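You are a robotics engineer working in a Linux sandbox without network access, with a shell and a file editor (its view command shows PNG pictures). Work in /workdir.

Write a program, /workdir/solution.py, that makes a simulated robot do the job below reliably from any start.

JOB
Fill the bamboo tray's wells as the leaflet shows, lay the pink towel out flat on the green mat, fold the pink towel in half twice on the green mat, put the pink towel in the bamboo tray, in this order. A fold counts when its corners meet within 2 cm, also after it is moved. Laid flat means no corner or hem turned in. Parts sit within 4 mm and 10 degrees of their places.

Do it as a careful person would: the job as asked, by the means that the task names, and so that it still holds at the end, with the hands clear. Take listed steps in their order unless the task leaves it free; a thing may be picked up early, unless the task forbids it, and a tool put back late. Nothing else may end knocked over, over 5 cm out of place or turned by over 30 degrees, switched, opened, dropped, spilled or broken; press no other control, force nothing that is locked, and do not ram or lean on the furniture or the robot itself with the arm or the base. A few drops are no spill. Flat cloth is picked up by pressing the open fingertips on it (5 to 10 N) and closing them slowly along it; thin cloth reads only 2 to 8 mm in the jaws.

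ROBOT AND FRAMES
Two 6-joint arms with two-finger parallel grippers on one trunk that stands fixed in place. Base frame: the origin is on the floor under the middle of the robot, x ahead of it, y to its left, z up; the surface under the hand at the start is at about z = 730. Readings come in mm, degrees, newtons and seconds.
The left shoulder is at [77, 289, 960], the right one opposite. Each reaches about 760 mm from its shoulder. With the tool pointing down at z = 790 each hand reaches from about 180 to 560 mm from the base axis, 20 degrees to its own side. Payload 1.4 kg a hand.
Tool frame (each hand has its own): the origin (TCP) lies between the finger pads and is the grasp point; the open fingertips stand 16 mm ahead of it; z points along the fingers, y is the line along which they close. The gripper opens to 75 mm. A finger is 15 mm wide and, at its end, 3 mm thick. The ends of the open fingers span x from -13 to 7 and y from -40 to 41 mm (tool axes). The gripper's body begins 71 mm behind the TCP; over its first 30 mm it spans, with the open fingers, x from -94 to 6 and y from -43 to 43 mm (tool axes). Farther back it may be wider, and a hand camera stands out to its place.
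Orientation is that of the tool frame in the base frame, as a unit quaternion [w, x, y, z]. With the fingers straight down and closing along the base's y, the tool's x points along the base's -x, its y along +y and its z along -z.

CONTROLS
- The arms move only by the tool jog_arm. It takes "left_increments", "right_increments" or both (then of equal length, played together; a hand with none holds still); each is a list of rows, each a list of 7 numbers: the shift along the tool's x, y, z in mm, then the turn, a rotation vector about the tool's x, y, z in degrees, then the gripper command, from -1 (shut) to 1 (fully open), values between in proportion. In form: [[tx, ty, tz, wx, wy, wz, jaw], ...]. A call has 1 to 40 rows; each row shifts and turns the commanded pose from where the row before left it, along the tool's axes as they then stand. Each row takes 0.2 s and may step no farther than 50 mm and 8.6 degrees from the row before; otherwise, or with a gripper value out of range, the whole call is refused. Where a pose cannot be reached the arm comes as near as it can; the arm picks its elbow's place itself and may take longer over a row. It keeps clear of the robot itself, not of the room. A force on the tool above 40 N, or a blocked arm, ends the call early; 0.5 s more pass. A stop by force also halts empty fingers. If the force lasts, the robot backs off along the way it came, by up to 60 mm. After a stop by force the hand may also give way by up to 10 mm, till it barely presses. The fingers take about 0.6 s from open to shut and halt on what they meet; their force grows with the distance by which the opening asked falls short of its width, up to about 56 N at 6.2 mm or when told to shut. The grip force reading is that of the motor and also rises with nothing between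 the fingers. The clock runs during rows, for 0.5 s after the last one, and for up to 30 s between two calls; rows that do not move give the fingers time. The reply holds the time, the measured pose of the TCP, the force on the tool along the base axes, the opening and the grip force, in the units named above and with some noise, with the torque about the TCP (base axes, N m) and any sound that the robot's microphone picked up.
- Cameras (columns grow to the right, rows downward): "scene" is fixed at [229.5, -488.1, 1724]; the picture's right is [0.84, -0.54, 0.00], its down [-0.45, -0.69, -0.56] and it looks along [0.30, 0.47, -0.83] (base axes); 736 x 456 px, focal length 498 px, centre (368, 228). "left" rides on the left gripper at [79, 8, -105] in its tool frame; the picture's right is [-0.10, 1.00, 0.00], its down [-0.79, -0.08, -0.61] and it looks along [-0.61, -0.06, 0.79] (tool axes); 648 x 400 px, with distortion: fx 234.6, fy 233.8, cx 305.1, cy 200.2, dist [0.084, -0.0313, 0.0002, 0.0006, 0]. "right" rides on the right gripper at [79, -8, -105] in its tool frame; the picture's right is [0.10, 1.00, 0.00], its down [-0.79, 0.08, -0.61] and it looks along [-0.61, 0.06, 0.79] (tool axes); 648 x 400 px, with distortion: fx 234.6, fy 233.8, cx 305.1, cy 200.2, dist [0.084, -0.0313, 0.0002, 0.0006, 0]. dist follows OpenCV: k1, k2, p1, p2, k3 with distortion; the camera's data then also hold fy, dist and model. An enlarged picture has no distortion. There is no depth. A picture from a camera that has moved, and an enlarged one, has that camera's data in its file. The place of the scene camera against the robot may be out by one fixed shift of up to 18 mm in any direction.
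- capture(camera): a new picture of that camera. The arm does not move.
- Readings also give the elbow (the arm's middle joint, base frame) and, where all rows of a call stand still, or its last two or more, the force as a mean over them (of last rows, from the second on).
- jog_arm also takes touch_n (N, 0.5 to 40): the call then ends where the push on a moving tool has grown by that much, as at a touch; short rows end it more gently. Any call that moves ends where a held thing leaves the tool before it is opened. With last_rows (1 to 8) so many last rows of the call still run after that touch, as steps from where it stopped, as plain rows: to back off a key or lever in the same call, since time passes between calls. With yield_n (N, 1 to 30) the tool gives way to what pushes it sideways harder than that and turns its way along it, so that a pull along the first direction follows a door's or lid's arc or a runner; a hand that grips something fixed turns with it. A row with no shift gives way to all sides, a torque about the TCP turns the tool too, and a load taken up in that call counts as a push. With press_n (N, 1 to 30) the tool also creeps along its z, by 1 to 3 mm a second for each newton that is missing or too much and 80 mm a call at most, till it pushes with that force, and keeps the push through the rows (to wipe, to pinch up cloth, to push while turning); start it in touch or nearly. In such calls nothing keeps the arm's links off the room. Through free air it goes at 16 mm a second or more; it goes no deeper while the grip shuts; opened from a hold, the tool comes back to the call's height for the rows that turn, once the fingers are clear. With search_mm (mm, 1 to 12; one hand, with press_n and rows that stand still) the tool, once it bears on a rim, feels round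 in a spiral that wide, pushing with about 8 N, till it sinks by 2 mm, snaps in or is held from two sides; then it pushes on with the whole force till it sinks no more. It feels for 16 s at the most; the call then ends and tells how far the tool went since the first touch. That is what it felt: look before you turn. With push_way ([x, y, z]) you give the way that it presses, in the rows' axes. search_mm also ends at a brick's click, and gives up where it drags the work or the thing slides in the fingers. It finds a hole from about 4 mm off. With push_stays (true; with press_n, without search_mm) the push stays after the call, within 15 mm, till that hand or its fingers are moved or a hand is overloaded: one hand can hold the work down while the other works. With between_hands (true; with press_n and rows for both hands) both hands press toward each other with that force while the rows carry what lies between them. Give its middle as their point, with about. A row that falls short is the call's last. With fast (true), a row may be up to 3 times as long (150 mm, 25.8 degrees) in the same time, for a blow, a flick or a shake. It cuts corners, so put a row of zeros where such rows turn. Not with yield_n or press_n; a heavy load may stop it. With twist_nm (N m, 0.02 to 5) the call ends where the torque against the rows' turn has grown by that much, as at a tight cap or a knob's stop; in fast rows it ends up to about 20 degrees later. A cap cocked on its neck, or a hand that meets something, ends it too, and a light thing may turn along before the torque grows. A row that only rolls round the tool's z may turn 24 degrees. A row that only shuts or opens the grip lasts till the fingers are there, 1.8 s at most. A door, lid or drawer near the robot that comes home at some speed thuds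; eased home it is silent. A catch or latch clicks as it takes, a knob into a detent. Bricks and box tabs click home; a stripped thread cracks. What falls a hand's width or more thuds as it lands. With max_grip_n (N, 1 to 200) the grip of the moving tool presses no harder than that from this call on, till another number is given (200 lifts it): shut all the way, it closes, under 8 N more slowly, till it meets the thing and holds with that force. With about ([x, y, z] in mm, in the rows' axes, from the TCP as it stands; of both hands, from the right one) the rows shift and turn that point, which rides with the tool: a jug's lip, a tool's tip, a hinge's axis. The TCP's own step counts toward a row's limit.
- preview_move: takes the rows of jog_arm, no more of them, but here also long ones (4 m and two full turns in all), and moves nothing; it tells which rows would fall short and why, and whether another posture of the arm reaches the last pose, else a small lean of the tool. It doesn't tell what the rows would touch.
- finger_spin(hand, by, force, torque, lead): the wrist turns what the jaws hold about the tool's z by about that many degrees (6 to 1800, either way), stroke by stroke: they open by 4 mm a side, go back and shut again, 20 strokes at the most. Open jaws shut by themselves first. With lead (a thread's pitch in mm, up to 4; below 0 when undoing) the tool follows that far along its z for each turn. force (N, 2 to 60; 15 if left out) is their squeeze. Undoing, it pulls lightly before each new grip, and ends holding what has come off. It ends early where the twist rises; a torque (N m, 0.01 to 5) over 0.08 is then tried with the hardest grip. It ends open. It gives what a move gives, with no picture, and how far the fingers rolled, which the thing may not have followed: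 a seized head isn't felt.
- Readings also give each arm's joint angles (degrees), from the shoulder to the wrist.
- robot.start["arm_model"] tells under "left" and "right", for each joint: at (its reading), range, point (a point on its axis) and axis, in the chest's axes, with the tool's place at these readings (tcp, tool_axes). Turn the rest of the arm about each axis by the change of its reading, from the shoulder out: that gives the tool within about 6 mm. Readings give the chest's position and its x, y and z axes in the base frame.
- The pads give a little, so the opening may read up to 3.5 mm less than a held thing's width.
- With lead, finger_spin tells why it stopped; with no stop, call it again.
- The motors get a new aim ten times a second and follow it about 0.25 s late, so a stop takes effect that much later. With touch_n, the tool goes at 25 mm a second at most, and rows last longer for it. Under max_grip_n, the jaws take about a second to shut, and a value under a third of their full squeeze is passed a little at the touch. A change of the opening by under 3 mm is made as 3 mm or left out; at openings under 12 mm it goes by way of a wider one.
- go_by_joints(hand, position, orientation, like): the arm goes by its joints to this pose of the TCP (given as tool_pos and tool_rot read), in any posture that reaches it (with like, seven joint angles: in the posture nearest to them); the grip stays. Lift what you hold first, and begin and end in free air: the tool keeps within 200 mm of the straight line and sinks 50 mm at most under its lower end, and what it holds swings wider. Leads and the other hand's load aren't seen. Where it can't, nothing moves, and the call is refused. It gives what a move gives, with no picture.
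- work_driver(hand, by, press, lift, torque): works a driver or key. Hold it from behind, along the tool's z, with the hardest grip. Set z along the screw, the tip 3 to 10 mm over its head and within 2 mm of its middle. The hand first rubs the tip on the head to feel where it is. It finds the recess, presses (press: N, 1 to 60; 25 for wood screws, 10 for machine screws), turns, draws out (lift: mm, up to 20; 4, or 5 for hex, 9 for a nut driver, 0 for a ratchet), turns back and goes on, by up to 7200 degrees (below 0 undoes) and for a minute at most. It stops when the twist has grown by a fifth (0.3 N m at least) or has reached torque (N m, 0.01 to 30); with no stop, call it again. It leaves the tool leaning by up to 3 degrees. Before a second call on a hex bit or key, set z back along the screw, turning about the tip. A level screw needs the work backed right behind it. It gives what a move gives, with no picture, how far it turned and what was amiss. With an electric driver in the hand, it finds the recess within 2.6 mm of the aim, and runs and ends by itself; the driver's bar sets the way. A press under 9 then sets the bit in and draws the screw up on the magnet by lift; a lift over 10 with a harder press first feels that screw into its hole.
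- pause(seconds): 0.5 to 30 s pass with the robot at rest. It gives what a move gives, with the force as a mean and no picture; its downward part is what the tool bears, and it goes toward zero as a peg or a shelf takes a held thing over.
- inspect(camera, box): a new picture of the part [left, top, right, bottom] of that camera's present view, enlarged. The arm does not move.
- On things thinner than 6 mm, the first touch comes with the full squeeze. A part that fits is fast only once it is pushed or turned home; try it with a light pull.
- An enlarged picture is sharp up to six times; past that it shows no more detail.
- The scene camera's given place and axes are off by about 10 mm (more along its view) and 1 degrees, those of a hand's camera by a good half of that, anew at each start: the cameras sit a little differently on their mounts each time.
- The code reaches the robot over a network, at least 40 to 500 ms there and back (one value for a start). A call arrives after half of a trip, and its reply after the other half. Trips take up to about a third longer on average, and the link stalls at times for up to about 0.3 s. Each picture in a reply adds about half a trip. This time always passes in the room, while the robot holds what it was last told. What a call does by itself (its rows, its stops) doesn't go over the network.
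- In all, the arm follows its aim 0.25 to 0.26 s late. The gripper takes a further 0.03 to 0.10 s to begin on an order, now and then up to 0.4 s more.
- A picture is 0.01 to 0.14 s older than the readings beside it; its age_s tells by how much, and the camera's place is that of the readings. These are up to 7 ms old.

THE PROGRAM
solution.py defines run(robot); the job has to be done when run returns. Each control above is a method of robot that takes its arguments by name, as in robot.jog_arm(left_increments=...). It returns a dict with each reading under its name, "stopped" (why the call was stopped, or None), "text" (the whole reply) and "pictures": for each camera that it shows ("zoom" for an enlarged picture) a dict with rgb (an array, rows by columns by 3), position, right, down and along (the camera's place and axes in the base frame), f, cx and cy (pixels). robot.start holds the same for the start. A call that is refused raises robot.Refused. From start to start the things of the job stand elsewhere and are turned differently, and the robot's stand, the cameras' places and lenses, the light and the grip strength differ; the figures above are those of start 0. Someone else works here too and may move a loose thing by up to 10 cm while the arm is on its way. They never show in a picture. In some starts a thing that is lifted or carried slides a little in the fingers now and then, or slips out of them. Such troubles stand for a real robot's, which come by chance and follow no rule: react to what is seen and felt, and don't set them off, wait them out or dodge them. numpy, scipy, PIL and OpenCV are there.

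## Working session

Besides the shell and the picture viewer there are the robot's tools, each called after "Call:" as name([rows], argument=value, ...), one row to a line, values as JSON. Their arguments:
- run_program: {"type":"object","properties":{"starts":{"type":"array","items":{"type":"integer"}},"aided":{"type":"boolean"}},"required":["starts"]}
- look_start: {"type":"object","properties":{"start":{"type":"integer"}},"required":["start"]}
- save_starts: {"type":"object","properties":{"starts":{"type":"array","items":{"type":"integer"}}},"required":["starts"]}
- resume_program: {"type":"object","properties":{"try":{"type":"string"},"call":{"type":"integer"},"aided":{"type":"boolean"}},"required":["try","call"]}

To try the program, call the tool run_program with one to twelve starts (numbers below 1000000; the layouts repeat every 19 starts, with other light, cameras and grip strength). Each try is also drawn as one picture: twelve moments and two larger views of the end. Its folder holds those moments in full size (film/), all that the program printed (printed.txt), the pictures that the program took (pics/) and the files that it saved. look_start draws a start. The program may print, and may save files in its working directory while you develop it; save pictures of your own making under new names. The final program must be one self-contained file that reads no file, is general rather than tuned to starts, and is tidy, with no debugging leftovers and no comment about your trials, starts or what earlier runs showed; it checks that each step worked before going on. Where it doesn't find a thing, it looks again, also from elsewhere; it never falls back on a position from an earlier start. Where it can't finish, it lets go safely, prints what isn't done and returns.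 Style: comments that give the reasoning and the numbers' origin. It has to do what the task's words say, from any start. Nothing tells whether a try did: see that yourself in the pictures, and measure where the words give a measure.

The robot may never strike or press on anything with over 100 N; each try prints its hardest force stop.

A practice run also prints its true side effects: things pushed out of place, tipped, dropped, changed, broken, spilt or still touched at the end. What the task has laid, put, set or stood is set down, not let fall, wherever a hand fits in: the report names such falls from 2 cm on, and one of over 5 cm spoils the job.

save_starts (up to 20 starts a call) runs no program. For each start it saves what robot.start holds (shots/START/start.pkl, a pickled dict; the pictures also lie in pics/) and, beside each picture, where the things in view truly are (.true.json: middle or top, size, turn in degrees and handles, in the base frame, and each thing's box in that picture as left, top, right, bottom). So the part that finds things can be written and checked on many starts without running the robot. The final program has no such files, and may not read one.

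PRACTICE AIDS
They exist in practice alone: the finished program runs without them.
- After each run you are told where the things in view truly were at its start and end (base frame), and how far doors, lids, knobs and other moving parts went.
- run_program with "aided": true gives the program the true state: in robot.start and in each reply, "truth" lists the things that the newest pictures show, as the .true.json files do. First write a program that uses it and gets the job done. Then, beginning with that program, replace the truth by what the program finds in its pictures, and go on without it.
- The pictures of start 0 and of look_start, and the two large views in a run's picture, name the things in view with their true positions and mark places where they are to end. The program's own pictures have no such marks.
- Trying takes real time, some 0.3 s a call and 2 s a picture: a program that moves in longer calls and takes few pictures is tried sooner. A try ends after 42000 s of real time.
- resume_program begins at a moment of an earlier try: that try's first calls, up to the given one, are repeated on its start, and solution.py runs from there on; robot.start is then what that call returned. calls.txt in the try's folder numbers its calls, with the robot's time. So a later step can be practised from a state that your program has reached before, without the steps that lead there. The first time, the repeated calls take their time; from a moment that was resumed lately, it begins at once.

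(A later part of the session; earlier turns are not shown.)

```bash
cd /workdir && cat p4_parts.py
```

```text
# ---------------------------------------------------------------------------------------------
# Seeing the parts. They are known by their bodies' colours, since glare can bleach their tops.
# ---------------------------------------------------------------------------------------------

def is_milky(rgb):
    red, blue, light = chroma(rgb)
    return ramp(red, -0.12, -0.05) * ramp(abs(blue + 0.08), 0.26, 0.16) * ramp(
        red, 0.28, 0.2) * ramp(light, 45, 70)


def is_red(rgb):
    red, blue, _ = chroma(rgb)
    return ramp(red, 0.6, 0.85) * ramp(blue, -0.55, -0.35)


def is_blue(rgb):
    red, blue, light = chroma(rgb)
    return ramp(red, 0.0, -0.1) * ramp(blue, 0.12, 0.22) * ramp(light, 30, 50)


def is_yellow(rgb):
    red, blue, _ = chroma(rgb)
    return ramp(red, 0.58, 0.45) * ramp(blue, -0.8, -1.05)


def is_mauve(rgb):
    """Purple to pink, as the bamboo's glow makes the block's sides."""
    red, blue, light = chroma(rgb)
    return ramp(red, -0.02, 0.05) * ramp(blue, 0.0, 0.08) * ramp(light, 25, 40)


def is_purple(rgb):
    red, blue, _ = chroma(rgb)
    return is_mauve(rgb) * ramp(blue, 0.1, 0.17) * ramp(blue - 0.45 * red, 0.0, 0.07)


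# In the leaflet's order, which is also that of the wells. `levels` are (height above the foot,
# radius) of slices that have the part's colour, and `width` is that of its top. It is gripped at
# the height `hold` with the force `grip`: a bottle by its cap, the fingertips ending 4 mm or more
# above its shoulder, and the block low and firmly, so that a push on its foot cannot tilt it.
Part = collections.namedtuple("Part", "name colour levels width hold grip square")
PARTS = (Part("base coat", is_milky, ((74, 5), (58, 5), (43, 7)), 16, 62, 25, False),
         Part("colour coat", is_red, ((23, 11),), 16, 62, 25, False),
         Part("gloss coat", is_blue, ((25, 11),), 16, 62, 25, False),
         Part("nail oil", is_yellow, ((16, 11),), 16, 62, 25, False),
         Part("sanding block", is_mauve, ((68, 10), (10, 11)), 25, 54, 33, True))
PART_HEIGHT, SHOULDER_HEIGHT, BLOCK_HALF = 74.0, 39.3, 12.2


def ground_at(tray, point):
    """The height of what a part would stand on here: the mat, the tray's floor or a well's."""
    u, v, _ = from_base(tray, point)
    if abs(u) > TRAY_HALF[0] or abs(v) > TRAY_HALF[1]:
        return MAT_Z
    return WELL_FLOOR_Z if v > RACK_FROM_V else TRAY_FLOOR_Z


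def spot_part(calibration, pictures, part, around, radius, missed=()):
    """Roughly where the part's foot is, within `radius` of a place, and how well that fits, up to
    1: its colour in all of its slices, and not in a ring around the first of them. The leaflet's
    pictures have these colours too, so places outside the tray count less, and so do those at
    which a look from close by has `missed` the part."""
    plan = Plan(around[:2] - radius - 30, around[:2] + radius + 30, 2)
    offsets = np.hypot(*np.mgrid[-12:13, -12:13]) * plan.cell

    def mean_in(shape, layer):
        return cv2.filter2D(np.float32(layer), -1, np.float32(shape / shape.sum()))

    total, views = 0, 0
    for picture in pictures:
        slices = [(plan.view(picture, TRAY_FLOOR_Z + height), offsets <= size)
                  for height, size in part.levels]
        seen = np.min([mean_in(disc, view.max(-1) > 0) for view, disc in slices], 0)
        seen *= length(plan.xy - picture.place[:2]) < 1.3 * (picture.place[2] - MAT_Z)
        score = np.min([mean_in(disc, part.colour(view)) for view, disc in slices], 0)
        if part.colour is is_milky:
            # Glaring wood is milky too, but has no spot that outshines three quarters of what is
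            # 12 mm around it. The nail oil's white cap has one, over a yellow body.
            shine = mean_in(offsets <= 4, np.log(slices[0][0][..., 2] + 6))
            beside = [np.roll(shine, np.int32(6.5 * toward(a)[:2]), (0, 1)) for a in range(0, 360, 45)]
            score *= ramp(shine - np.sort(beside, 0)[5], 0.05, 0.6)
            score -= 3 * mean_in(offsets <= 13, is_yellow(plan.view(picture, TRAY_FLOOR_Z + 16)))
        else:
            if part.square:  # unlike the towel it is clearly purple on top
                score *= ramp(mean_in(slices[0][1], is_purple(slices[0][0])), 0, 0.4)
            score -= mean_in(abs(offsets - 20) < 2, part.colour(slices[0][0]))
        total, views = total + seen * score, views + seen
    u, v, _ = from_base(calibration.mat, plan.points(0)).transpose(2, 0, 1)
    score = (total / (views + 0.2) * in_box(u, v, MAT_HALF[0] - 20, MAT_HALF[1] - 20)
             * (length(plan.xy - around[:2]) <= radius))
    u, v, _ = from_base(calibration.tray, plan.points(0)).transpose(2, 0, 1)
    doubts = 1 - in_box(u, v, *TRAY_HALF) + sum(length(plan.xy - place[:2]) < 45 for place in missed)
    cell = np.unravel_index((score / (1 + doubts)).argmax(), score.shape)
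    foot = at_height(plan.xy[cell], 0)
    return at_height(foot, ground_at(calibration.tray, foot)), score[cell]


def fit_top(picture, part, guess, reach, yaws=(0,)):
    """The middle and turn of a part's top in an enlarged picture, within `reach` of a guess at the
    right height, and its outline's contrast: 0.5 or more for a true top. The outline goes where
    the colour steps across each of its eight pieces and not along them; the root of each step is
    taken so that no single strong edge can win."""
    best = (guess, yaws[0], 0.0)
    for step, span in ((0.8, reach), (0.15, 0.9)):
        plan = Plan(best[0][:2] - span - 24, best[0][:2] + span + 24, step / 2)
        view = plan.view(picture, guess[2])
        view[~picture.holds(picture.project(plan.points(guess[2])))] = np.nan
        view = cv2.GaussianBlur(view, (0, 0), max(0.25 / plan.cell, 1.2))
        view = np.log(view + 25)  # steps count alike in light and in shadow
        shifts = np.arange(-span, span + 0.01, step)
        middles = best[0][:2] + np.stack(np.meshgrid(shifts, shifts), -1).reshape(-1, 1, 2)

        def steps(rim, way):
            cells = [((middles + (rim + side * step * way)[:, :2] - plan.low) / plan.cell)
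                     .astype(np.float32) for side in (0.75, -0.75)]
            outer, inner = (cv2.remap(view, c[..., 1], c[..., 0], cv2.INTER_LINEAR) for c in cells)
            return np.nan_to_num(outer - inner).reshape(-1, 8, 5, 3)

        best = (*best[:2], -1.0)
        radii = np.arange(*(11.7, 12.6) if part.square else (5.6, 8.3), max(step / 2, 0.2))
        for yaw, radius in itertools.product(yaws, radii):
            if part.square:
                out = np.repeat([toward(yaw + 90 * k) for k in range(4)], 10, 0)
                rim = radius * out + np.cross(Z, out) * np.tile(np.linspace(-10, 10, 10), 4)[:, None]
            else:
                out = np.array([toward(angle) for angle in range(0, 360, 9)])
                rim = radius * out
            across, along = length(steps(rim, out).mean(2)), length(steps(rim, np.cross(Z, out)))
            score = np.sqrt(np.maximum(across - along.mean(2), 0)).mean(1)
            if score.max() > best[2]:
                best = (at_height(middles[score.argmax(), 0], guess[2]), yaw, score.max())
        if step > 0.5:
            contrast = best[2]
            yaws = best[1] + np.arange(-3, 3.1, 0.5) if part.square else yaws
    return best[0], best[1], contrast


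def part_edges(part):
    """Points and tangents, five to a piece, of the level edges that a hand's camera sees on a part
    in its jaws; the foot is the origin and x points to the camera. The first set tells best where
    the part is along the pads, the second how far it has slid."""
    if part.square:  # the near edge of its foot; the far edge of its top
        return [straight((x, -8, z), (x, 8, z), -X, 0.79)
                for x, z in ((BLOCK_HALF, 0), (-BLOCK_HALF, PART_HEIGHT))]
    # The rim of the glass foot and the cap's lower end; with them, the white ring on its top.
    low = np.vstack([np.roll(circle(z * Z, radius, count), seen // 2, 0)[:seen]
                     for z, radius, count, seen in ((0.2, 13.8, 76, 30), (39.3, 8, 38, 15))])
    return low, np.vstack([low, circle(PART_HEIGHT * Z, 6.9, 30)])


def edge_contrast(picture, part, points, tangents):
    """For each piece of five points, the root of how much more the colour changes across it than
    along it, in 1.2 mm. For the block only purple counts, as the rack's edges run beside its own."""
    per_mm = picture.focal[0] / 160  # a held part is about 160 mm from the camera
    view = cv2.GaussianBlur(picture.rgb, (0, 0), 0.3 * per_mm)
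    view = np.dstack([ramp(chroma(view)[1], -0.1, 0.4)] * 3) if part.square else np.log(view + 25)
    pixels = picture.project(points)
    way = unit(picture.project(points + tangents) - pixels)
    right, down = (cv2.remap(cv2.Sobel(view, -1, *order) * per_mm * 1.2 / 8,
                             *np.float32(pixels).transpose(2, 0, 1), cv2.INTER_LINEAR)
                   for order in ((1, 0), (0, 1)))
    across, along = ((right * a + down * b).reshape(len(points), -1, 5, 3)
                     for a, b in ((way[..., 1:], -way[..., :1]), (way[..., :1], way[..., 1:])))
    return np.sqrt(np.maximum(length(across.mean(2)) - length(along).mean(2), 0))


def well_of(calibration, number):
    return to_base(calibration.tray, (WELL_U[number], WELL_V, WELL_FLOOR_Z))


def shows_tray(picture):
    return picture.fitted[1:].sum() >= 25


def view_tray(rig, earlier=()):
    """A picture of the tray from above. If the tray isn't where it was, it is found anew."""
    calibration = rig.calibration
    for _ in range(3):
        corners = to_base(calibration.tray, [(u, v, PARTS_TOP) for u in (-110, 0, 110)
                                             for v in (-150, 0, 165)])
        pictures = [look_over(rig, corners, earlier)]
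        if shows_tray(pictures[0]):
            return pictures[0]
        pictures.append(look_over(rig, corners, [*earlier, *pictures]))
        refit_tray(rig, pictures)
    raise Trouble("the tray cannot be made out")


def find_parts(rig, seated, views):
    """The feet of all five parts; those in `seated` are in their wells. At least so many views
    are taken, and more until every other part has been seen."""
    calibration, pictures = rig.calibration, []
    for _ in range(4):
        pictures.append(view_tray(rig, pictures))
        spots = [(well_of(calibration, number), 1) if number in seated
                 else spot_part(calibration, pictures, part, at_height(calibration.tray, 0), 260, rig.missed[number])
                 for number, part in enumerate(PARTS)]
        spots = dev_spots(rig, spots)  # DEV
        if len(pictures) >= views and min(s for _, s in spots) > (0.3 if len(pictures) == 1 else 0.2):
            feet = [foot for foot, _ in spots]
            rig.standing = [(*from_base(calibration.tray, foot)[:2], 18, 18) for foot in feet]
            return feet
    raise Trouble("not all of the parts can be seen standing")


# ---------------------------------------------------------------------------------------------
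# Filling the wells
# ---------------------------------------------------------------------------------------------

PADS = vec(-3, 0, 0)  # the middle of the pads, which goes on a part's axis
CARRY_GAP = 34  # under a carried part: more than it can slide before it leaves the fingers
# Outer corners of a finger (x, thickness, z in tool axes), which widens like a wedge from its end.
FINGER_POINTS = np.array([(x, thick, z) for z, back, thick in ((16, -13, 3), (8, -20, 5.5), (0, -28, 8), (-20, -46, 14))
                          for x in (back, back / 2, 0, 7)], float)


def part_pose(part, foot, axes):
    return foot + part.hold * Z - axes @ PADS, axes


def finger_points(pose, opening):
    finger = FINGER_POINTS + Y * opening / 2
    return pose[0] + np.vstack([finger, finger * (1, -1, 1)]) @ pose[1].T


def finger_gap(pose, opening, cylinders):
    """The least distance between the fingers and upright cylinders (foot, radius, height)."""
    points = finger_points(pose, opening)
    return min(np.maximum(length((points - foot)[:, :2]) - radius, points[:, 2] - foot[2] - height).min()
               for foot, radius, height in cylinders)


def plan_grasp(rig, number, feet, yaw):
    """The hand, its axes at the part, and its turn on the way to the well. The part stays upright,
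    so one pitch has to reach both places; and it is turned no more than it must be."""
    part, foot, well = PARTS[number], feet[number], well_of(rig.calibration, number)
    others = [(feet[k], radius, height) for k in range(len(PARTS)) if k != number
              for radius, height in ((17 if PARTS[k].square else 9, PART_HEIGHT), (15, SHOULDER_HEIGHT))]
    square_up = wrap(rig.calibration.tray[2] - yaw, 90) if part.square else 0
    options = []
    for hand in HANDS:
        # A part that could not be made out from close by is approached from another side.
        radial = bearing(well - ARM_BASE[hand]) + (0, 50, -50)[len(rig.missed[number]) % 3]
        for heading, pitch, spin in itertools.product(
                yaw + np.arange(0, 360, 90 if part.square else 15), range(-20, 41, 5),
                (0, 90, -90) if part.square else (0, 40, -40)):
            cost = (abs(pitch - 5) + abs(wrap(heading - radial)) / 6 + 2 * abs(spin)
                    + length(well - ARM_BASE[hand]) / 10)
            options.append((cost, hand, heading, pitch, spin + square_up))
    for _, hand, heading, pitch, spin in sorted(options):
        axes = attitude(heading, pitch)
        ends = [(foot, axes, part.width + 26), (well, turn(Z * spin) @ axes, part.width + 9)]
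        if all(rig.room(hand, *part_pose(part, point + up * Z, held)) > 2
               and finger_gap(part_pose(part, point, held), opening, others) > 1.5
               for point, held, opening in ends for up in (0, 119 - part.hold)):
            return hand, axes, spin
    raise Trouble(f"no hand can take the {part.name} to its well")


def way_to_well(tray, start, number, others):
    """Places for a carried part's foot up to the front of its well. It goes round the others
    just above the tray's floor, and over them only if it must."""
    gate = to_base(tray, (WELL_U[number], WELL_V - 48, 0))
    others = np.array(others) * (1, 1, 0)
    nodes = np.vstack([start * (1, 1, 0), gate] + [circle(foot, 48, 8)[:, 0] for foot in others])
    legs = nodes[None] - nodes[:, None]
    costs = length(legs) + 1e-3
    for foot in others:
        along = np.clip(((foot - nodes[:, None]) * legs).sum(-1) / costs**2, 0, 1)
        costs[length(nodes[:, None] + along[..., None] * legs - foot) < 41] = np.inf
    _, before = csgraph.dijkstra(costs, indices=1, return_predecessors=True)
    if before[0] < 0:
        return [at_height(point, PARTS_TOP + CARRY_GAP) for point in (start, to_base(tray, (WELL_U[number], WELL_V, 0)))]
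    node, way = 0, [nodes[0]]
    while node != 1:
        way += [*np.linspace(nodes[node], nodes[before[node]], 2 + int(costs[node, before[node]] / 15))[1:]]
        node = before[node]
    u, v, _ = from_base(tray, way).T
    from_walls = np.min([TRAY_HALF[0] - abs(u), v + TRAY_HALF[1], RACK_FROM_V - v], 0)
    return [at_height(point, RACK_Z + CARRY_GAP - (RACK_Z - TRAY_FLOOR_Z) * ramp(gap, 26, 46))
            for point, gap in zip(way, from_walls)]


def sight_part(rig, hand, part, foot):
    """Looks at a part close before the open hand, and gives its foot and its turn; None if it or
    the tray has been moved away, or if it doesn't stand upright."""
    picture = rig.look(hand)
    rough, score = spot_part(rig.calibration, [picture], part, foot, 30)
    note("sight", part.name, rough - foot, score, picture.fitted)  # DEV
    rough, score = dev_spots(rig, [(rough, score)], PARTS.index(part))[0]  # DEV
    if score < 0.15 or not shows_tray(picture):
        return None
    # The dot on a cap has the body's colour and may pass for a body that stands farther off, so
    # the top is also sought where the part was seen before.
    yaws = rig.calibration.tray[2] + np.arange(-45, 45, 5 if part.square else 90)
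    tops = np.array([rough, foot] if length(rough - foot) > 8 else [rough]) + PART_HEIGHT * Z
    top, yaw, contrast = max((fit_top(rig.close_up(picture, circle(top, 36, 8)[:, 0], 0), part, top, 12, yaws)
                              for top in tops), key=lambda fit: fit[2])
    note("top", top - rough, yaw, contrast)  # DEV
    return (top - PART_HEIGHT * Z, yaw) if contrast > 0.42 else None


def press_down(rig, hand, force, openings, **options):
    """Lets the hand creep straight down till it presses with that force, a row for each opening."""
    down = [round(float(k), 3) for k in -rig.pose(hand)[1][2]]
    return rig.grip({hand: openings}, press_n=force, push_way=down, **options)


HELD_BOX = (205, 70, 405, 275)  # holds all of a gripped part


class Held:
    """A part that a hand has just gripped where it stood; the pads have centred and squared it."""

    def __init__(self, rig, hand, part, foot):
        self.rig, self.hand, self.part = rig, hand, part
        place, axes = rig.pose(hand)
        self.foot_in_tool = (foot - place) @ axes * (1, 0, 1)
        self.heading = bearing(axes[:, 1]) - 90
        self.pitch = math.degrees(math.atan2(-axes[2, 0], -axes[2, 2]))
        # A bottle's faint edges tell its place about as well as the look before the grip did.
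        self.edges = part_edges(part)
        self.follow(self.snap(), self.edges[0], X, (-7, 7), 1 if part.square else 0.5)

    def snap(self):
        picture = self.rig.snap(self.hand, HELD_BOX)
        keep("held", picture)  # DEV
        return picture

    def follow(self, picture, edges, way, limits, trust=1.0, least=0.0):
        """Finds how far the part's edges lie off along a way (in the axes of part_edges) and takes
        that into account, unless it is less than `least`."""
        place, axes = picture.tool
        near = unit(at_height(axes[:, 0], 0))
        upright = np.stack([near, np.cross(Z, near), Z], 1)
        offsets = np.arange(*limits, 0.25)
        shifts = (offsets[:, None, None] * way + np.array([-Y, 0 * Y, Y])).reshape(-1, 1, 3)
        points = place + axes @ self.foot_in_tool + (shifts + edges[:, 0]) @ upright.T
        score = edge_contrast(picture, self.part, points, edges[:, 1] @ upright.T).mean(1)
        score = score.reshape(-1, 3).max(1)
        offset = offsets[np.argmax(score - 0.004 * abs(offsets))]
        note("follow", way, offset, score.max())  # DEV
        if score.max() > 0.3 and abs(offset) >= least:
            self.foot_in_tool = self.foot_in_tool + trust * offset * (upright @ way) @ axes

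    def check(self):
        """Follows what has happened to the lifted part: it may slide, and the soft block may also
        tilt, which moves its foot along the pads. False if the part has slipped out."""
        if self.is_there():
            picture = self.snap()
            self.follow(picture, self.edges[1], -Z, (-6, 31), least=4.5)
            if self.part.square:
                self.follow(picture, self.edges[0], X, (-12, 12))
        return self.is_there()

    def foot(self):
        place, axes = self.rig.pose(self.hand)
        return place + axes @ self.foot_in_tool

    def pose(self, foot, heading):
        axes = attitude(heading, self.pitch)
        return foot - axes @ self.foot_in_tool, axes

    def carried(self, foot, heading):
        """pose() for a foot that is to keep CARRY_GAP off the ground. What the part has already slid
        is taken from that gap, since the arm may not reach any higher."""
        slid = length(self.foot_in_tool) - self.part.hold
        return self.pose(foot - np.clip(slid, 0, CARRY_GAP - 14) * Z, heading)

    def is_there(self):
        give = 11 if self.part.square else 3.5  # foam reads thinner the harder it is held
        return -give < self.rig.width[self.hand] - self.part.width < 3


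def take_part(rig, number, feet):
    """Grips a part by its top. Gives it as Held, with the heading that it needs at its well; None
    if it was not where it had been seen."""
    part, calibration = PARTS[number], rig.calibration
    yaw = calibration.tray[2]
    for _ in range(3):
        planned, planned_yaw = feet[number], yaw
        hand, axes, spin = plan_grasp(rig, number, feet, yaw)
        note("plan", part.name, hand, bearing(-axes[:, 0]), math.degrees(math.asin(-axes[2, 0])), spin)  # DEV
        rig.travel({hand: part_pose(part, planned + (114 - part.hold) * Z, axes), other(hand): rest_pose(other(hand))},
                   {hand: part.width + 26}, rest=2)
        seen = sight_part(rig, hand, part, planned)
        if seen is None:
            rig.missed[number].append(planned)
            return None
        feet[number], yaw = seen[0], seen[1] if part.square else yaw
        if length(feet[number] - planned) < 10 and abs(yaw - planned_yaw) < 8:
            break
    else:
        return None
    axes, in_tray = turn(Z * (yaw - planned_yaw)) @ axes, from_base(calibration.tray, feet[number])
    if not rig.move({hand: [part_pose(part, feet[number] + up * Z, axes) for up in (96 - part.hold, 0)]}, 70, rest=1):
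        return None
    # A finger that met the cap first would tip the bottle, so the hand is centred once more.
    picture = rig.look(hand)
    feet[number] = to_base(calibration.tray, in_tray)
    note("centre", picture.fitted, (rig.pose(hand)[0] - part_pose(part, feet[number], axes)[0]) @ axes)  # DEV
    rig.settle({hand: part_pose(part, feet[number], axes)}, within=1.5, tries=2)
    rig.grip({hand: [part.width + 8, 0]}, rest=1, max_grip_n=part.grip)
    held = Held(rig, hand, part, feet[number])
    dev_held(rig, held, "gripped", look=True)  # DEV
    return (held, held.heading + spin) if held.is_there() else None


def lower_part(rig, held, number, heading, along):
    """Brings the foot down to the mouth of its well, `along` mm off in the pads' direction. Coming
    down in steps takes out what friction has left, on the side where it will stay."""
    def above(height):
        return held.pose(at_height(well_of(rig.calibration, number), RACK_Z + height)
                         + along * toward(heading), heading)

    for height in (10, 7, 4.5, 3, 2):
        rig.move({held.hand: [above(height)]}, 30, rest=1)
        if height == 7:
            rig.look(held.hand)
        if height < 5 and length((rig.pose(held.hand)[0] - above(0)[0])[:2]) < 0.9:
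            break
    rig.move({held.hand: [above(-3)]}, 30, rest=1)


def sink_part(rig, held, number, heading):
    """Lowers the held part into its well, aiming by pictures of the rack. True once it is in.
    A bottle has 1.5 mm all round and its rounded foot finds the way from 1 mm more; the pads centre
    it between them but not along them, so if it lands on the rim it is tried a step farther along.
    The block has only 1 mm and a sharp edge, but is held firmly enough to feel its way in."""
    hand, square = held.hand, held.part.square

    def depth():
        return RACK_Z - held.foot()[2]

    for along in (0, 0, -2.3, 2.3) if square else (0, -2.3, 2.3, -4.6, 4.6, 0):
        above = at_height(well_of(rig.calibration, number), RACK_Z + CARRY_GAP)
        rig.move({hand: [held.carried(above, heading)]}, 80, rest=2)
        if not shows_tray(rig.look(hand)) or not held.check():
            return False
        dev_held(rig, held, "hover", number, look=True)  # DEV
        heading += wrap(rig.calibration.tray[2] - heading, 90) * square
        lower_part(rig, held, number, heading, along)
        before = -math.inf
        while before + 3 < depth() < RACK_Z - WELL_FLOOR_Z - 2:
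            before = depth()
            press_down(rig, hand, 3, [0] * 10)
            dev_held(rig, held, f"pressed {along}", number)  # DEV
        if square and depth() < 8:
            press_down(rig, hand, 3, [0] * 6, search_mm=5)
            rig.calibration.loosen_tray(6)
            dev_held(rig, held, f"pressed search", number)  # DEV
        if depth() >= 12:
            return held.is_there()
        rig.calibration.loosen_tray(2)
        rig.shift({hand: (depth() + 8) * Z}, 40)
    return False


def leave_part(rig, hand, part):
    """Opens by 4 mm a side, which keeps the fingers off the next well's part, and rises clear."""
    rig.grip({hand: max(rig.width[hand], part.width + 8)}, rest=1)
    place, axes = rig.pose(hand)
    above = at_height(place, max(place[2], PARTS_TOP + 42))
    rig.move({hand: [(above, axes)]}, 100)
    rig.grip({hand: 55}, rest=1)


def seat_part(rig, number, feet):
    """One try at taking a part to its well; it ends with the hands empty and above the parts.
    True if the part is then seen standing in its well."""
    taken = take_part(rig, number, feet)
    sunk = False
    if taken is not None:
        held, heading = taken
        start, hand = feet[number], held.hand
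        way = way_to_well(rig.calibration.tray, start, number, feet[:number] + feet[number + 1:])
        stages = list(zip(way, np.linspace(held.heading, heading, len(way))))
        rig.move({hand: [held.carried(*stages[0])]}, 50, rest=1)
        if held.check():
            rig.move({hand: [held.carried(*stage) for stage in stages]}, 110)
        try:
            sunk = held.is_there() and sink_part(rig, held, number, heading)
        except Trouble as trouble:
            print(f"The {held.part.name} is gripped anew ({trouble}).")
        if not sunk and held.is_there():  # back to where it stood, to be gripped afresh
            rig.move({hand: [held.carried(*stage) for stage in stages[::-1]]}, 80, rest=1)
            if held.check():
                rig.move({hand: [held.pose(start + 3 * Z, held.heading)]}, 40)
                press_down(rig, hand, 3, [0] * 8)
    for low in [hand for hand in HANDS if rig.pose(hand)[0][2] < PARTS_TOP + 35]:
        leave_part(rig, low, PARTS[number])
    if not sunk:
        return False
    rig.calibration.empty_wells.discard(number)
    picture = rig.look(hand)
    top = well_of(rig.calibration, number) + PART_HEIGHT * Z
    seen, _, contrast = fit_top(rig.close_up(picture, circle(top, 25, 8)[:, 0], 0), PARTS[number],
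                                top, 7, [rig.calibration.tray[2]])
    note("seated?", seen - top, contrast)  # DEV
    return contrast > 0.4 and length(seen - top) < 5


def fill_wells(rig):
    seated = set()
    for number, part in enumerate(PARTS):
        for attempt in range(5):
            # In a single view glare may pass for the white base coat, and parts may hide others.
            if seat_part(rig, number, find_parts(rig, seated, 1 if number and not attempt else 2)):
                seated.add(number)
                break
            rig.calibration.empty_wells.add(number)
        else:
            raise Trouble(f"the {part.name} does not go into its well")
```

```bash
cd /workdir && cat p0_doc.py p1_base.py p3_move.py
```

```text
"""Fills the bamboo tray's wells, lays the pink towel out, folds it twice and puts it in the tray.

The arms' readings are some degrees off, so the program first calibrates both arms and their
cameras on the outlines of the mat and the tray, and refines that with every later picture. Each
step is aimed from close by and looked at afterwards; one that did not work is tried again.
Lengths are in mm, angles in degrees, forces in newtons.
"""
import collections
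import itertools
import math

import cv2
import numpy as np
from scipy import ndimage, signal, stats
from scipy.sparse import csgraph

# ---------------------------------------------------------------------------------------------
# Geometry. Millimetres, degrees and newtons; base frame unless a name says otherwise.
# ---------------------------------------------------------------------------------------------

HANDS = ("left", "right")
X, Y, Z = np.eye(3)
MAT_Z = 730.0  # the table's height, from the job's text
TIP_AHEAD = 16.0  # the fingertips stand this far ahead of the TCP, from the job's text


class Trouble(Exception):
    """A step that cannot be finished; the text says why."""


def vec(*numbers):
    return np.array(numbers, float)


def length(v):
    return np.linalg.norm(v, axis=-1)


def unit(v):
    return v / (length(v)[..., None] + 1e-9)


def at_height(point, z):
    return vec(point[0], point[1], z)


def bearing(v):
    return math.degrees(math.atan2(v[1], v[0]))


def toward(angle):
    return vec(math.cos(math.radians(angle)), math.sin(math.radians(angle)), 0)


def wrap(angle, period=360.0):
    return (angle + period / 2) % period - period / 2


def ramp(x, zero, one):
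    """0 at `zero`, 1 at `one`, linear between and flat outside."""
    return np.clip((x - zero) / (one - zero), 0, 1)


def turn(rotation_vector):
    return cv2.Rodrigues(np.radians(np.asarray(rotation_vector, float)))[0]


def turn_vector(rotation):
    """Inverse of turn(), for turns of less than half a circle."""
    axis = (rotation - rotation.T)[[2, 0, 1], [1, 2, 0]] / 2
    return unit(axis) * math.degrees(math.atan2(length(axis), (np.trace(rotation) - 1) / 2))


def from_quaternion(q):
    angle = 2 * math.atan2(length(vec(*q[1:])), q[0])
    return turn(unit(vec(*q[1:])) * math.degrees(angle))


def attitude(heading, pitch=0.0, roll=0.0):
    """Tool axes with the fingers down and the hand's camera looking toward `heading`; then the
    fingertips are swung forward by `pitch` and toward the tool's +y by `roll`."""
    return turn(Z * heading) @ turn(Y * -pitch) @ turn(X * roll) @ np.diag([-1.0, 1.0, -1.0])


def leaning(rotation, way, angle):
    """`rotation` with the fingertips swung by `angle` toward the level direction `way`."""
    return turn(np.cross(unit(at_height(way, 0)), Z) * angle) @ rotation


def to_base(pose, points):
    """Points given in a flat frame (x, y, yaw) on the table, in the base frame."""
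    return np.asarray(points, float) @ turn(Z * pose[2]).T + at_height(pose, 0)


def from_base(pose, points):
    return (np.asarray(points, float) - at_height(pose, 0)) @ turn(Z * pose[2])


# ---------------------------------------------------------------------------------------------
# The arms. The links are the distances between the joint points of robot.start["arm_model"].
# ---------------------------------------------------------------------------------------------

ARM_BASE = {"left": vec(60, 300, 960), "right": vec(60, -300, 960)}
BEAM_FRONT, BEAM_TOP = 135.0, 900.0  # the beam that carries the arms
SHOULDER_OUT, UPPER_ARM, FOREARM, WRIST_LINK = 20.0, 264.0, vec(-60, 0, 245), 74.0
WRIST_TO_TCP = vec(44, 0, 166.2)
CAMERA_AT = {"left": vec(79, 8, -105), "right": vec(79, -8, -105)}
# The joints' ranges less a few degrees for the calibration offsets. The elbow is straight at 14
# degrees and is kept well short of that, where the arm would be weak along its length.
JOINT_LOW = vec(-135, -80, 26, -85, -80, -113)
JOINT_HIGH = vec(135, 110, 160, 85, 80, 113)


def forward(hand, q):
    """The TCP's place and axes at these joint angles."""
    axes = turn(Z * q[0])
    place = ARM_BASE[hand] + axes[:, 0] * SHOULDER_OUT
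    for angle, link in zip(q[1:4], (Z * UPPER_ARM, FOREARM, Z * WRIST_LINK)):
        axes = axes @ turn(Y * angle)
        place = place + axes @ link
    axes = axes @ turn(X * q[4]) @ turn(Z * q[5])
    return place + axes @ WRIST_TO_TCP, axes


def inverse(hand, place, axes):
    """Joint angles for a pose, elbow up; a pose too far away gives a straight elbow."""
    wrist = place - axes @ WRIST_TO_TCP - ARM_BASE[hand]
    yaw = bearing(wrist)
    m = turn(Z * -yaw) @ axes
    pitch = math.atan2(m[0, 2], m[2, 2]) % (2 * math.pi)
    out = math.hypot(wrist[0], wrist[1]) - SHOULDER_OUT - WRIST_LINK * math.sin(pitch)
    up = wrist[2] - WRIST_LINK * math.cos(pitch)
    forearm = math.hypot(FOREARM[0], FOREARM[2])
    bend = math.acos(max(-1, min(1, (out**2 + up**2 - UPPER_ARM**2 - forearm**2)
                                 / (2 * UPPER_ARM * forearm))))
    shoulder = math.atan2(out, up) - math.atan2(forearm * math.sin(bend),
                                                UPPER_ARM + forearm * math.cos(bend))
    elbow = bend - math.atan2(FOREARM[0], FOREARM[2])
    side, roll = math.asin(max(-1, min(1, -m[1, 2]))), math.atan2(m[1, 0], m[1, 1])
    return vec(yaw, *np.degrees([shoulder, elbow, pitch - shoulder - elbow, side, roll]))


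def joint_room(q):
    """Degrees to the nearest joint limit; below zero the pose is out of reach."""
    return float(np.minimum(q - JOINT_LOW, JOINT_HIGH - q).min())


def behind_beam(points, eye):
    """Whether the beam hides the points from a camera at `eye`."""
    part = np.clip((BEAM_TOP + 5 - points[..., 2]) / (eye[2] - points[..., 2]), 0, 1)
    return points[..., 0] + part * (eye[0] - points[..., 0]) < BEAM_FRONT + 12


# ---------------------------------------------------------------------------------------------
# Moving. All poses here are true ones; the calibration turns them into the robot's own.
# ---------------------------------------------------------------------------------------------

# How far friction leaves each joint behind its command, measured on moves through free air.
LAG = vec(0.08, 0.28, 0.2, 0.42, 0.35, 0.42)
ROW_SECONDS, ROWS_A_CALL = 0.2, 40
FULL_OPENING = 75.0
PARTS_TOP = 816.0  # no part stands higher, in the tray or in its well
# The hand's bulk in tool axes, from the job's text: fingertips, the corners of the gripper's
# body with its rails, the camera, and the wrist's motors.
HAND_POINTS = np.array(
    [(x, y, 16) for x in (-13, 7) for y in (-12, 12)]
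    + [(x, y, z) for x in (-94, 6) for y in (-55, 55) for z in (-71, -101)]
    + [(x, y, z) for x in (62, 102) for y in (-28, 28) for z in (-85, -128)]
    + [(-44 + x, y, -180) for x, y in ((-70, 0), (70, 0), (0, -70), (0, 70))], float)


def eased(count):
    """`count` fractions up to 1 that speed up over the first two rows and slow down over the last
    three, so that the soft joints do not overshoot and what hangs in the hand does not swing."""
    k = np.arange(count)
    speed = np.minimum(1, np.minimum((k + 1) / 2.5, (count - k) / 3.5))
    return np.cumsum(speed) / speed.sum()


class Rig:
    """The robot, with what is known about it and the table."""

    def __init__(self, robot):
        self.robot = robot
        self.calibration = Calibration(robot.start)
        self.leaflet = None
        self.standing = [(0, 0, *TRAY_HALF)]  # where parts stand in the tray: u, v and half sizes
        self.missed = collections.defaultdict(list)  # for each part, where it was sought in vain
        self.joints, self.width, self.jaw, self.aim = {}, {}, {}, {}
        self._read(robot.start)
        for hand in HANDS:
            self.aim[hand] = self.joints[hand]
            self.jaw[hand] = min(self.width[hand] + 0.5, FULL_OPENING)

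    def _read(self, reply):
        self.reply = reply
        for hand in HANDS:
            if hand + "_tool_pos" in reply:
                self.joints[hand] = inverse(hand, vec(*reply[hand + "_tool_pos"]),
                                            from_quaternion(reply[hand + "_tool_rot"]))
                self.width[hand] = reply[hand + "_width"]

    def pose(self, hand):
        return forward(hand, self.joints[hand] + self.calibration.offsets(hand))

    def joints_for(self, hand, place, axes):
        return inverse(hand, place, axes) - self.calibration.offsets(hand)

    def room(self, hand, place, axes):
        """How freely the hand can take this pose: the least of its joints' room (degrees) and of
        half its distance (mm) from the things around. Below zero it can't."""
        q = self.joints_for(hand, place, axes)
        if joint_room(q) < 0:
            return joint_room(q)
        points = place + HAND_POINTS @ axes.T
        # The robot keeps its hands off the beam by its own readings, and 11 mm farther than here.
        read_place, read_axes = forward(hand, q)
        both = np.vstack([points, read_place + HAND_POINTS @ read_axes.T - 11 * X])
        gaps = [np.maximum(both[:, 0] - BEAM_FRONT - 15, both[:, 2] - BEAM_TOP - 10).min(),
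                points[4:12, 2].min() - MAT_Z - 8, points[12:, 2].min() - MAT_Z - 25]
        # It does not keep the camera off the shoulder and the upper arm, 55 mm in radius.
        upper_arm = UPPER_ARM * (turn(Z * q[0]) @ turn(Y * q[1]))[:, 2]
        from_shoulder = points - ARM_BASE[hand]
        part = np.clip(from_shoulder @ upper_arm / UPPER_ARM**2, 0, 1)
        gaps.append(length(from_shoulder - part[:, None] * upper_arm).min() - 80)
        if self.leaflet is not None:
            # It leans back by about 25 degrees and is 265 mm high; 15 mm are kept from it.
            u, v, z = from_base(self.leaflet, points).T
            gaps.append(np.max([0.4 * (z - MAT_Z) - u, abs(v) - LEAFLET_HALF,
                                z - MAT_Z - 265], 0).min() - 15)
        u, v, z = from_base(self.calibration.tray, points[4:]).T
        for at_u, at_v, half_u, half_v, top in [(0, 0, *TRAY_HALF, RACK_Z)] + [
                (*box, PARTS_TOP) for box in self.standing]:
            gaps.append(np.max([abs(u - at_u) - half_u, abs(v - at_v) - half_v, z - top], 0).min() - 6)
        return min(joint_room(q), min(gaps) / 2)

    def _rows(self, hand, joint_rows, openings):
        """jog_arm rows that lead the joints through these angles. Each joint is commanded ahead
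        by its lag, to the side that it moves to. Also gives how far each joint last went one way."""
        before = self.joints[hand]
        lead, run = self.aim[hand] - before, np.zeros(6)
        place, axes = forward(hand, before + lead)
        rows = []
        for q, opening in zip(joint_rows, openings):
            step = q - before
            run = np.where(step * run < 0, 0, run) + step
            lead = lead + (LAG * np.sign(step) - lead) * (1 - np.exp(-abs(step) / 0.2))
            new_place, new_axes = forward(hand, q + lead)
            rows.append([*((new_place - place) @ axes), *turn_vector(axes.T @ new_axes),
                         2 * opening / FULL_OPENING - 1])
            before, place, axes = q, new_place, new_axes
        self.aim[hand], self.jaw[hand] = before + lead, openings[-1]
        return [[round(float(number), 4) for number in row] for row in rows], run

    def play(self, joint_rows, openings=None, rest=0, **options):
        """Runs rows of joint angles for one hand or both, then `rest` still rows. `openings`
        gives a hand's opening in mm, as one number or one for each row. True if nothing stopped it."""
        rows, runs = {}, {}
        for hand, qs in joint_rows.items():
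            opening = np.broadcast_to((openings or {}).get(hand, self.jaw[hand]), len(qs))
            rows[hand], runs[hand] = self._rows(hand, [*qs] + [qs[-1]] * rest,
                                                [*opening] + [opening[-1]] * rest)
        for first in range(0, len(qs) + rest, ROWS_A_CALL):
            self._read(self.robot.jog_arm(**{hand + "_increments": some[first:first + ROWS_A_CALL]
                                             for hand, some in rows.items()}, **options))
            if self.reply["stopped"]:
                break
        # The command itself is not reported. After a stop or a press it is where the hand is;
        # otherwise a joint that has been moving shows by how much the reckoning has drifted.
        for hand, run in runs.items():
            lead, due = self.aim[hand] - self.joints[hand], LAG * np.sign(run)
            lead = np.where(abs(run) > 1, due + np.clip((lead - due) / 2, -LAG, LAG),
                            np.clip(lead, -1.5 * LAG, 1.5 * LAG))
            self.aim[hand] = self.joints[hand] + lead * (not self.reply["stopped"]
                                                         and "press_n" not in options)
        return not self.reply["stopped"]

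    def move(self, paths, speed=150.0, openings=None, rest=0, **options):
        """Leads one hand or both in straight lines through lists of poses, equally many for each.
        `speed` is in mm a second; turning by a degree takes as long as going 5 mm."""
        keys = {hand: [self.pose(hand), *poses] for hand, poses in paths.items()}
        legs = np.max([[max(length(b[0] - a[0]), 5 * length(turn_vector(a[1].T @ b[1])), 1e-3)
                        for a, b in zip(poses, poses[1:])] for poses in keys.values()], 0)
        steady = legs.sum() / (speed * ROW_SECONDS)
        count = math.ceil(steady + min(2.2, 2 * steady))
        phases = np.interp(eased(count) * legs.sum(), np.r_[0, np.cumsum(legs)],
                           range(len(legs) + 1))
        joint_rows = {hand: [] for hand in keys}
        for hand, poses in keys.items():
            for phase in phases:
                leg = min(int(phase), len(legs) - 1)
                (a, a_axes), (b, b_axes), part = poses[leg], poses[leg + 1], phase - leg
                q = self.joints_for(hand, a + part * (b - a),
                                    a_axes @ turn(part * turn_vector(a_axes.T @ b_axes)))
                if joint_room(q) < min(-3, joint_room(self.joints[hand]) - 1):
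                    note("out of reach", hand, a + part * (b - a), q)  # DEV
                    raise Trouble(f"the way is out of the {hand} arm's reach")
                joint_rows[hand].append(q)
        return self.play(joint_rows, openings, rest, **options)

    def _arc(self, hand, goal, count, bulge):
        """Joint angles from here to the goal's, which always stays within reach. The way is lifted
        where it would dip below the lower of its ends, and bulges (outward, upward) in its middle."""
        start, rows = self.joints[hand], []
        floor = min(forward(hand, start)[0][2], forward(hand, goal)[0][2], 900)
        for part in eased(count):
            q = start + part * (goal - start)
            place, axes = forward(hand, q)
            place = at_height(place, max(place[2], floor))
            rows.append(inverse(hand, place + math.sin(math.pi * part)
                                * (bulge[0] * toward(q[0]) + bulge[1] * Z), axes))
        return rows

    def travel(self, goals, openings=None, rest=1):
        """Takes empty hands to poses, each by the first way that has room, or else the roomiest."""
        ways = {}
        for hand, pose in goals.items():
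            goal, options = self.joints_for(hand, *pose), []
            enough = min(0, self.room(hand, *self.pose(hand)), self.room(hand, *pose)) - 1
            for bulge in ((0, 0), (0, 60), (60, 40), (-60, 60), (120, 60), (60, 140), (-60, 140)):
                options.append((min(self.room(hand, *forward(hand, q + self.calibration.offsets(hand)))
                                    for q in self._arc(hand, goal, 20, bulge)), bulge))
                if options[-1][0] >= enough:
                    break
            if len(options) > 1: note("bulge", hand, options)  # DEV
            ways[hand] = goal, max(options)[1]
        for count in range(3, 120):
            joint_rows, longest = {}, 0
            for hand, (goal, bulge) in ways.items():
                joint_rows[hand] = self._arc(hand, goal, count, bulge)
                poses = [forward(hand, q) for q in [self.joints[hand], *joint_rows[hand]]]
                longest = max([longest] + [max(length(b[0] - a[0]) / 44,
                                               length(turn_vector(a[1].T @ b[1])) / 6.8)
                                           for a, b in zip(poses, poses[1:])])
            if longest <= 1:  # rows stay short of jog_arm's limits, with the lead added
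                break
        if not self.play(joint_rows, openings, rest):
            raise Trouble("an arm was stopped on its way: " + self.reply["stopped"])

    def settle(self, goals, within=1.0, tries=4):
        """Corrects until the readings put the fingertips within so many mm of their goals."""
        for _ in range(tries):
            off = {hand: [pose] for hand, pose in goals.items()
                   if length(self.pose(hand)[0] - pose[0]) > within}
            if not off:
                return
            self.move(off, speed=60)

    def shift(self, offsets, speed=100.0, **options):
        """Moves hands by offsets, without turning them."""
        return self.move({hand: [(self.pose(hand)[0] + offset, self.pose(hand)[1])]
                          for hand, offset in offsets.items()}, speed, **options)

    def grip(self, openings, **options):
        """Only opens or shuts: each hand goes through its openings (mm), one a row."""
        openings = {hand: np.atleast_1d(some) for hand, some in openings.items()}
        return self.play({hand: [self.joints[hand]] * len(some) for hand, some in openings.items()},
                         openings, **options)

    def snap(self, hand, box=None):
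        """A picture from a hand's camera; with `box`, that part of it enlarged."""
        if box is None:
            data = self.robot.capture(camera=hand)["pictures"][hand]
        else:
            data = self.robot.inspect(camera=hand, box=[int(b) for b in box])["pictures"]["zoom"]
        return self.calibration.take(data, hand)

    def look(self, hand):
        """A whole picture with the hand itself blacked out, placed by the edges it shows."""
        picture = self.snap(hand)
        picture.rgb[picture.hand_mask(self.width[hand])] = 0
        self.calibration.loosen_tray()
        picture.fitted = self.calibration.observe(picture)
        keep("look", picture)  # DEV
        return picture

    def close_up(self, picture, points, margin):
        """An enlarged picture of the points, from where the whole `picture` was just taken."""
        pixels = picture.project(np.asarray(points))
        low = np.clip(pixels.min(0) - margin, 0, picture.size - 40)
        high = np.clip(pixels.max(0) + margin, low + 40, picture.size)
        close = self.snap(picture.hand, [*low, *high])
        keep("close", close)  # DEV
        return close


# ---------------------------------------------------------------------------------------------
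# The first look round
# ---------------------------------------------------------------------------------------------

SIDE = {"left": 1, "right": -1}
TIPS_BOX = (195, 110, 415, 246)  # holds both open fingertips wherever the camera sits on its mount
# Views for the left hand, mirrored for the right: place, heading, pitch and roll. They are high
# above the table, on its near half, and differ in every joint so that the offsets show.
SURVEY_VIEWS = (((260, 210, 1000), 0, 8, 0), ((330, 330, 990), -50, 10, 12),
                ((300, 170, 960), 35, 5, -12), ((370, 260, 930), -10, 12, 0))
SPARE_VIEWS = (((300, 480, 1000), -20, 12, 0), ((380, 180, 1020), 60, 15, 0))


def mirrored(hand, place, heading, pitch, roll):
    s = SIDE[hand]
    return vec(*place) * (1, s, 1), attitude(s * heading, pitch, s * roll)


def rest_pose(hand):
    """Above the near edge of the table on the hand's own side, out of the other's way."""
    return mirrored(hand, (250, 400, 980), 10, 5, 0)


def fit_best(calibration, part, spread, guesses, pictures, outline):
    """Fits the pictures from each guess of the mat's or the tray's pose. Gives, best first, how
    many points of that outline fitted and the calibration that goes with it."""
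    before, fits = (calibration.state, calibration.cov), []
    for guess in guesses:
        calibration.state, calibration.cov = before[0].copy(), before[1].copy()
        calibration.forget(part, spread, guess)
        fitted = calibration.observe(*pictures)
        fits.append((fitted[outline], calibration.state, calibration.cov))
    calibration.state, calibration.cov = before
    note("fits", guesses, [int(fit[0]) for fit in fits])  # DEV
    return sorted(fits, key=lambda fit: -fit[0])


def adopt(calibration, fit, pictures):
    calibration.state, calibration.cov = fit[1:]
    for picture in pictures:
        calibration.observe(picture)


def fit_mat(rig, pictures):
    """Finds the mat and fits it to the pictures. Uncalibrated views disagree by centimetres, so
    besides the best placement the best one square to the robot is tried, for either hand's views."""
    guesses = [find_mat(pictures, range(-20, 21, 2)), find_mat(pictures, [0])]
    guesses += [find_mat([p for p in pictures if p.hand == hand], [0]) for hand in HANDS]
    guesses = [guess for k, guess in enumerate(guesses)
               if all(length((guess - other) * (1, 1, 6)) > 30 for other in guesses[:k])]
    best = fit_best(rig.calibration, Calibration.MAT, (25, 25, 3), guesses, pictures, 0)[0]
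    found = best[0] > 35 * len(pictures)  # a true fit has 60 points a picture or more
    if found:
        adopt(rig.calibration, best, pictures)
    return found


def fit_tray(rig, pictures):
    """Finds the tray anew and fits it to the pictures. The end with the wells is the one at which
    clearly more of their rims fit."""
    pose = find_tray(pictures)
    if pose is None:
        return False
    best, other = fit_best(rig.calibration, Calibration.TRAY, (15, 15, 4),
                           [pose, pose - 180 * Z], pictures, 2)
    found = best[0] > 30 + 1.5 * other[0]
    if found:
        adopt(rig.calibration, best, pictures)
    return found


def refit_tray(rig, pictures):
    """Fits a tray that has been shifted. Its wells may be filled by now, so the end that has them
    is taken to point about as it did."""
    pose = find_tray(pictures)
    if pose is not None:
        pose[2] = rig.calibration.tray[2] + wrap(pose[2] - rig.calibration.tray[2], 180)
        best, = fit_best(rig.calibration, Calibration.TRAY, (15, 15, 4), [pose], pictures, 1)
        if best[0] > 30 * len(pictures):
            adopt(rig.calibration, best, pictures)


def survey(rig):
    """Calibrates both hands and finds the mat, the tray and the leaflet. Gives the pictures."""
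    calibration = rig.calibration
    pictures, tip_views, uncalibrated = [], {hand: [] for hand in HANDS}, set(HANDS)
    for number, view in enumerate(SURVEY_VIEWS + SPARE_VIEWS, 1):
        rig.travel({hand: mirrored(hand, *view) for hand in HANDS},
                   {hand: FULL_OPENING for hand in HANDS}, rest=2)
        for hand in HANDS:
            pictures.append(rig.snap(hand))
            if hand in uncalibrated:
                tip_views[hand].append(rig.snap(hand, TIPS_BOX))
        if number < len(SURVEY_VIEWS):
            continue
        for hand in sorted(uncalibrated):
            tips = find_fingertips(tip_views[hand])
            if tips is not None and calibration.fit_fingertips(tip_views[hand][-1], tips):
                uncalibrated.remove(hand)
        for picture in pictures:
            calibration.pose(picture)
            if picture.hand not in uncalibrated:
                picture.rgb[picture.hand_mask(FULL_OPENING)] = 0
        if not uncalibrated and fit_mat(rig, pictures) and fit_tray(rig, pictures):
            rig.leaflet = find_leaflet(pictures)
            for picture in pictures: keep("survey", picture)  # DEV
            return pictures
    raise Trouble("the fingertips, the mat or the tray could not be made out")


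def other(hand):
    return HANDS[hand == "left"]


def near_other(hand, point):
    """Whether a hand over this point would come too near the other one at its rest."""
    return length((point - rest_pose(other(hand))[0])[:2]) < 230


def look_over(rig, points, earlier=(), backs=(30, 110, 190, 270), heights=(380, 310)):
    """Takes an empty hand to where its camera sees the most of the points, as steeply as it can
    and from another side than the earlier pictures did, and gives the picture. The camera may stand
    at these distances back from the points' middle and at these heights over the mat."""
    middle, options = points.mean(0), []
    for hand in HANDS:
        radial = bearing(middle - ARM_BASE[hand])
        mount, mount_axes = rig.calibration.camera_in_tool(hand)
        for swing, back, height in itertools.product((0, -35, 35, -70, 70), backs, heights):
            eye = at_height(middle, MAT_Z + height) - back * toward(radial + swing)
            # The picture is clear of the fingers from the tool's axis to 38 degrees ahead of it.
            axes = attitude(radial + swing, math.degrees(math.atan2(back, height)) - 19)
            pose = eye - axes @ mount, axes
            if rig.room(hand, *pose) < 3 or near_other(hand, pose[0]):
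                continue
            local = (points - eye) @ axes @ mount_axes
            across, down = local[:, 0] / local[:, 2], local[:, 1] / local[:, 2]
            seen = ((abs(across) < 1.1) & (down > -0.76) & ~behind_beam(points, eye)
                    & (down < np.where(abs(across) < 0.15, 0.3, -0.15)))
            fresh = min([length(eye - picture.place) for picture in earlier] + [220]) / 220
            options.append((seen.mean() + 0.6 * fresh - back / 1000 - abs(swing) / 700
                            - length(pose[0] - rig.pose(hand)[0]) / 4000, hand, pose))
    if not options:
        raise Trouble("no camera can be brought over the place to be looked at")
    _, hand, pose = max(options, key=lambda option: option[0])
    rig.travel({hand: pose, other(hand): rest_pose(other(hand))}, {hand: FULL_OPENING}, rest=2)
    return rig.look(hand)


def look_from(rig, eye, target):
    """Takes an empty hand's camera to `eye`, turned so that the target shows ahead of the fingers,
    and gives the picture. None if neither hand can."""
    options = []
    for hand in HANDS:
        mount, mount_axes = rig.calibration.camera_in_tool(hand)
        for swing, pitch, roll in itertools.product(range(-105, 106, 15), range(-30, 51, 10), range(-40, 41, 20)):
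            axes = attitude(bearing(target - ARM_BASE[hand]) + swing, pitch, roll)
            pose = eye - axes @ mount, axes
            across, down, along = (target - eye) @ axes @ mount_axes
            if (abs(across) < 0.9 * along and -0.62 * along < down < -0.3 * along
                    and not near_other(hand, pose[0]) and rig.room(hand, *pose) > 1):
                options.append((30 * abs(across / along) - 60 * down / along + (abs(pitch) + abs(roll)) / 4
                                + abs(swing) / 10 + length(pose[0] - rig.pose(hand)[0]) / 40, hand, pose))
    if not options:
        return None
    _, hand, pose = min(options, key=lambda option: option[0])
    rig.travel({hand: pose, other(hand): rest_pose(other(hand))}, {hand: FULL_OPENING}, rest=2)
    return rig.look(hand)
```

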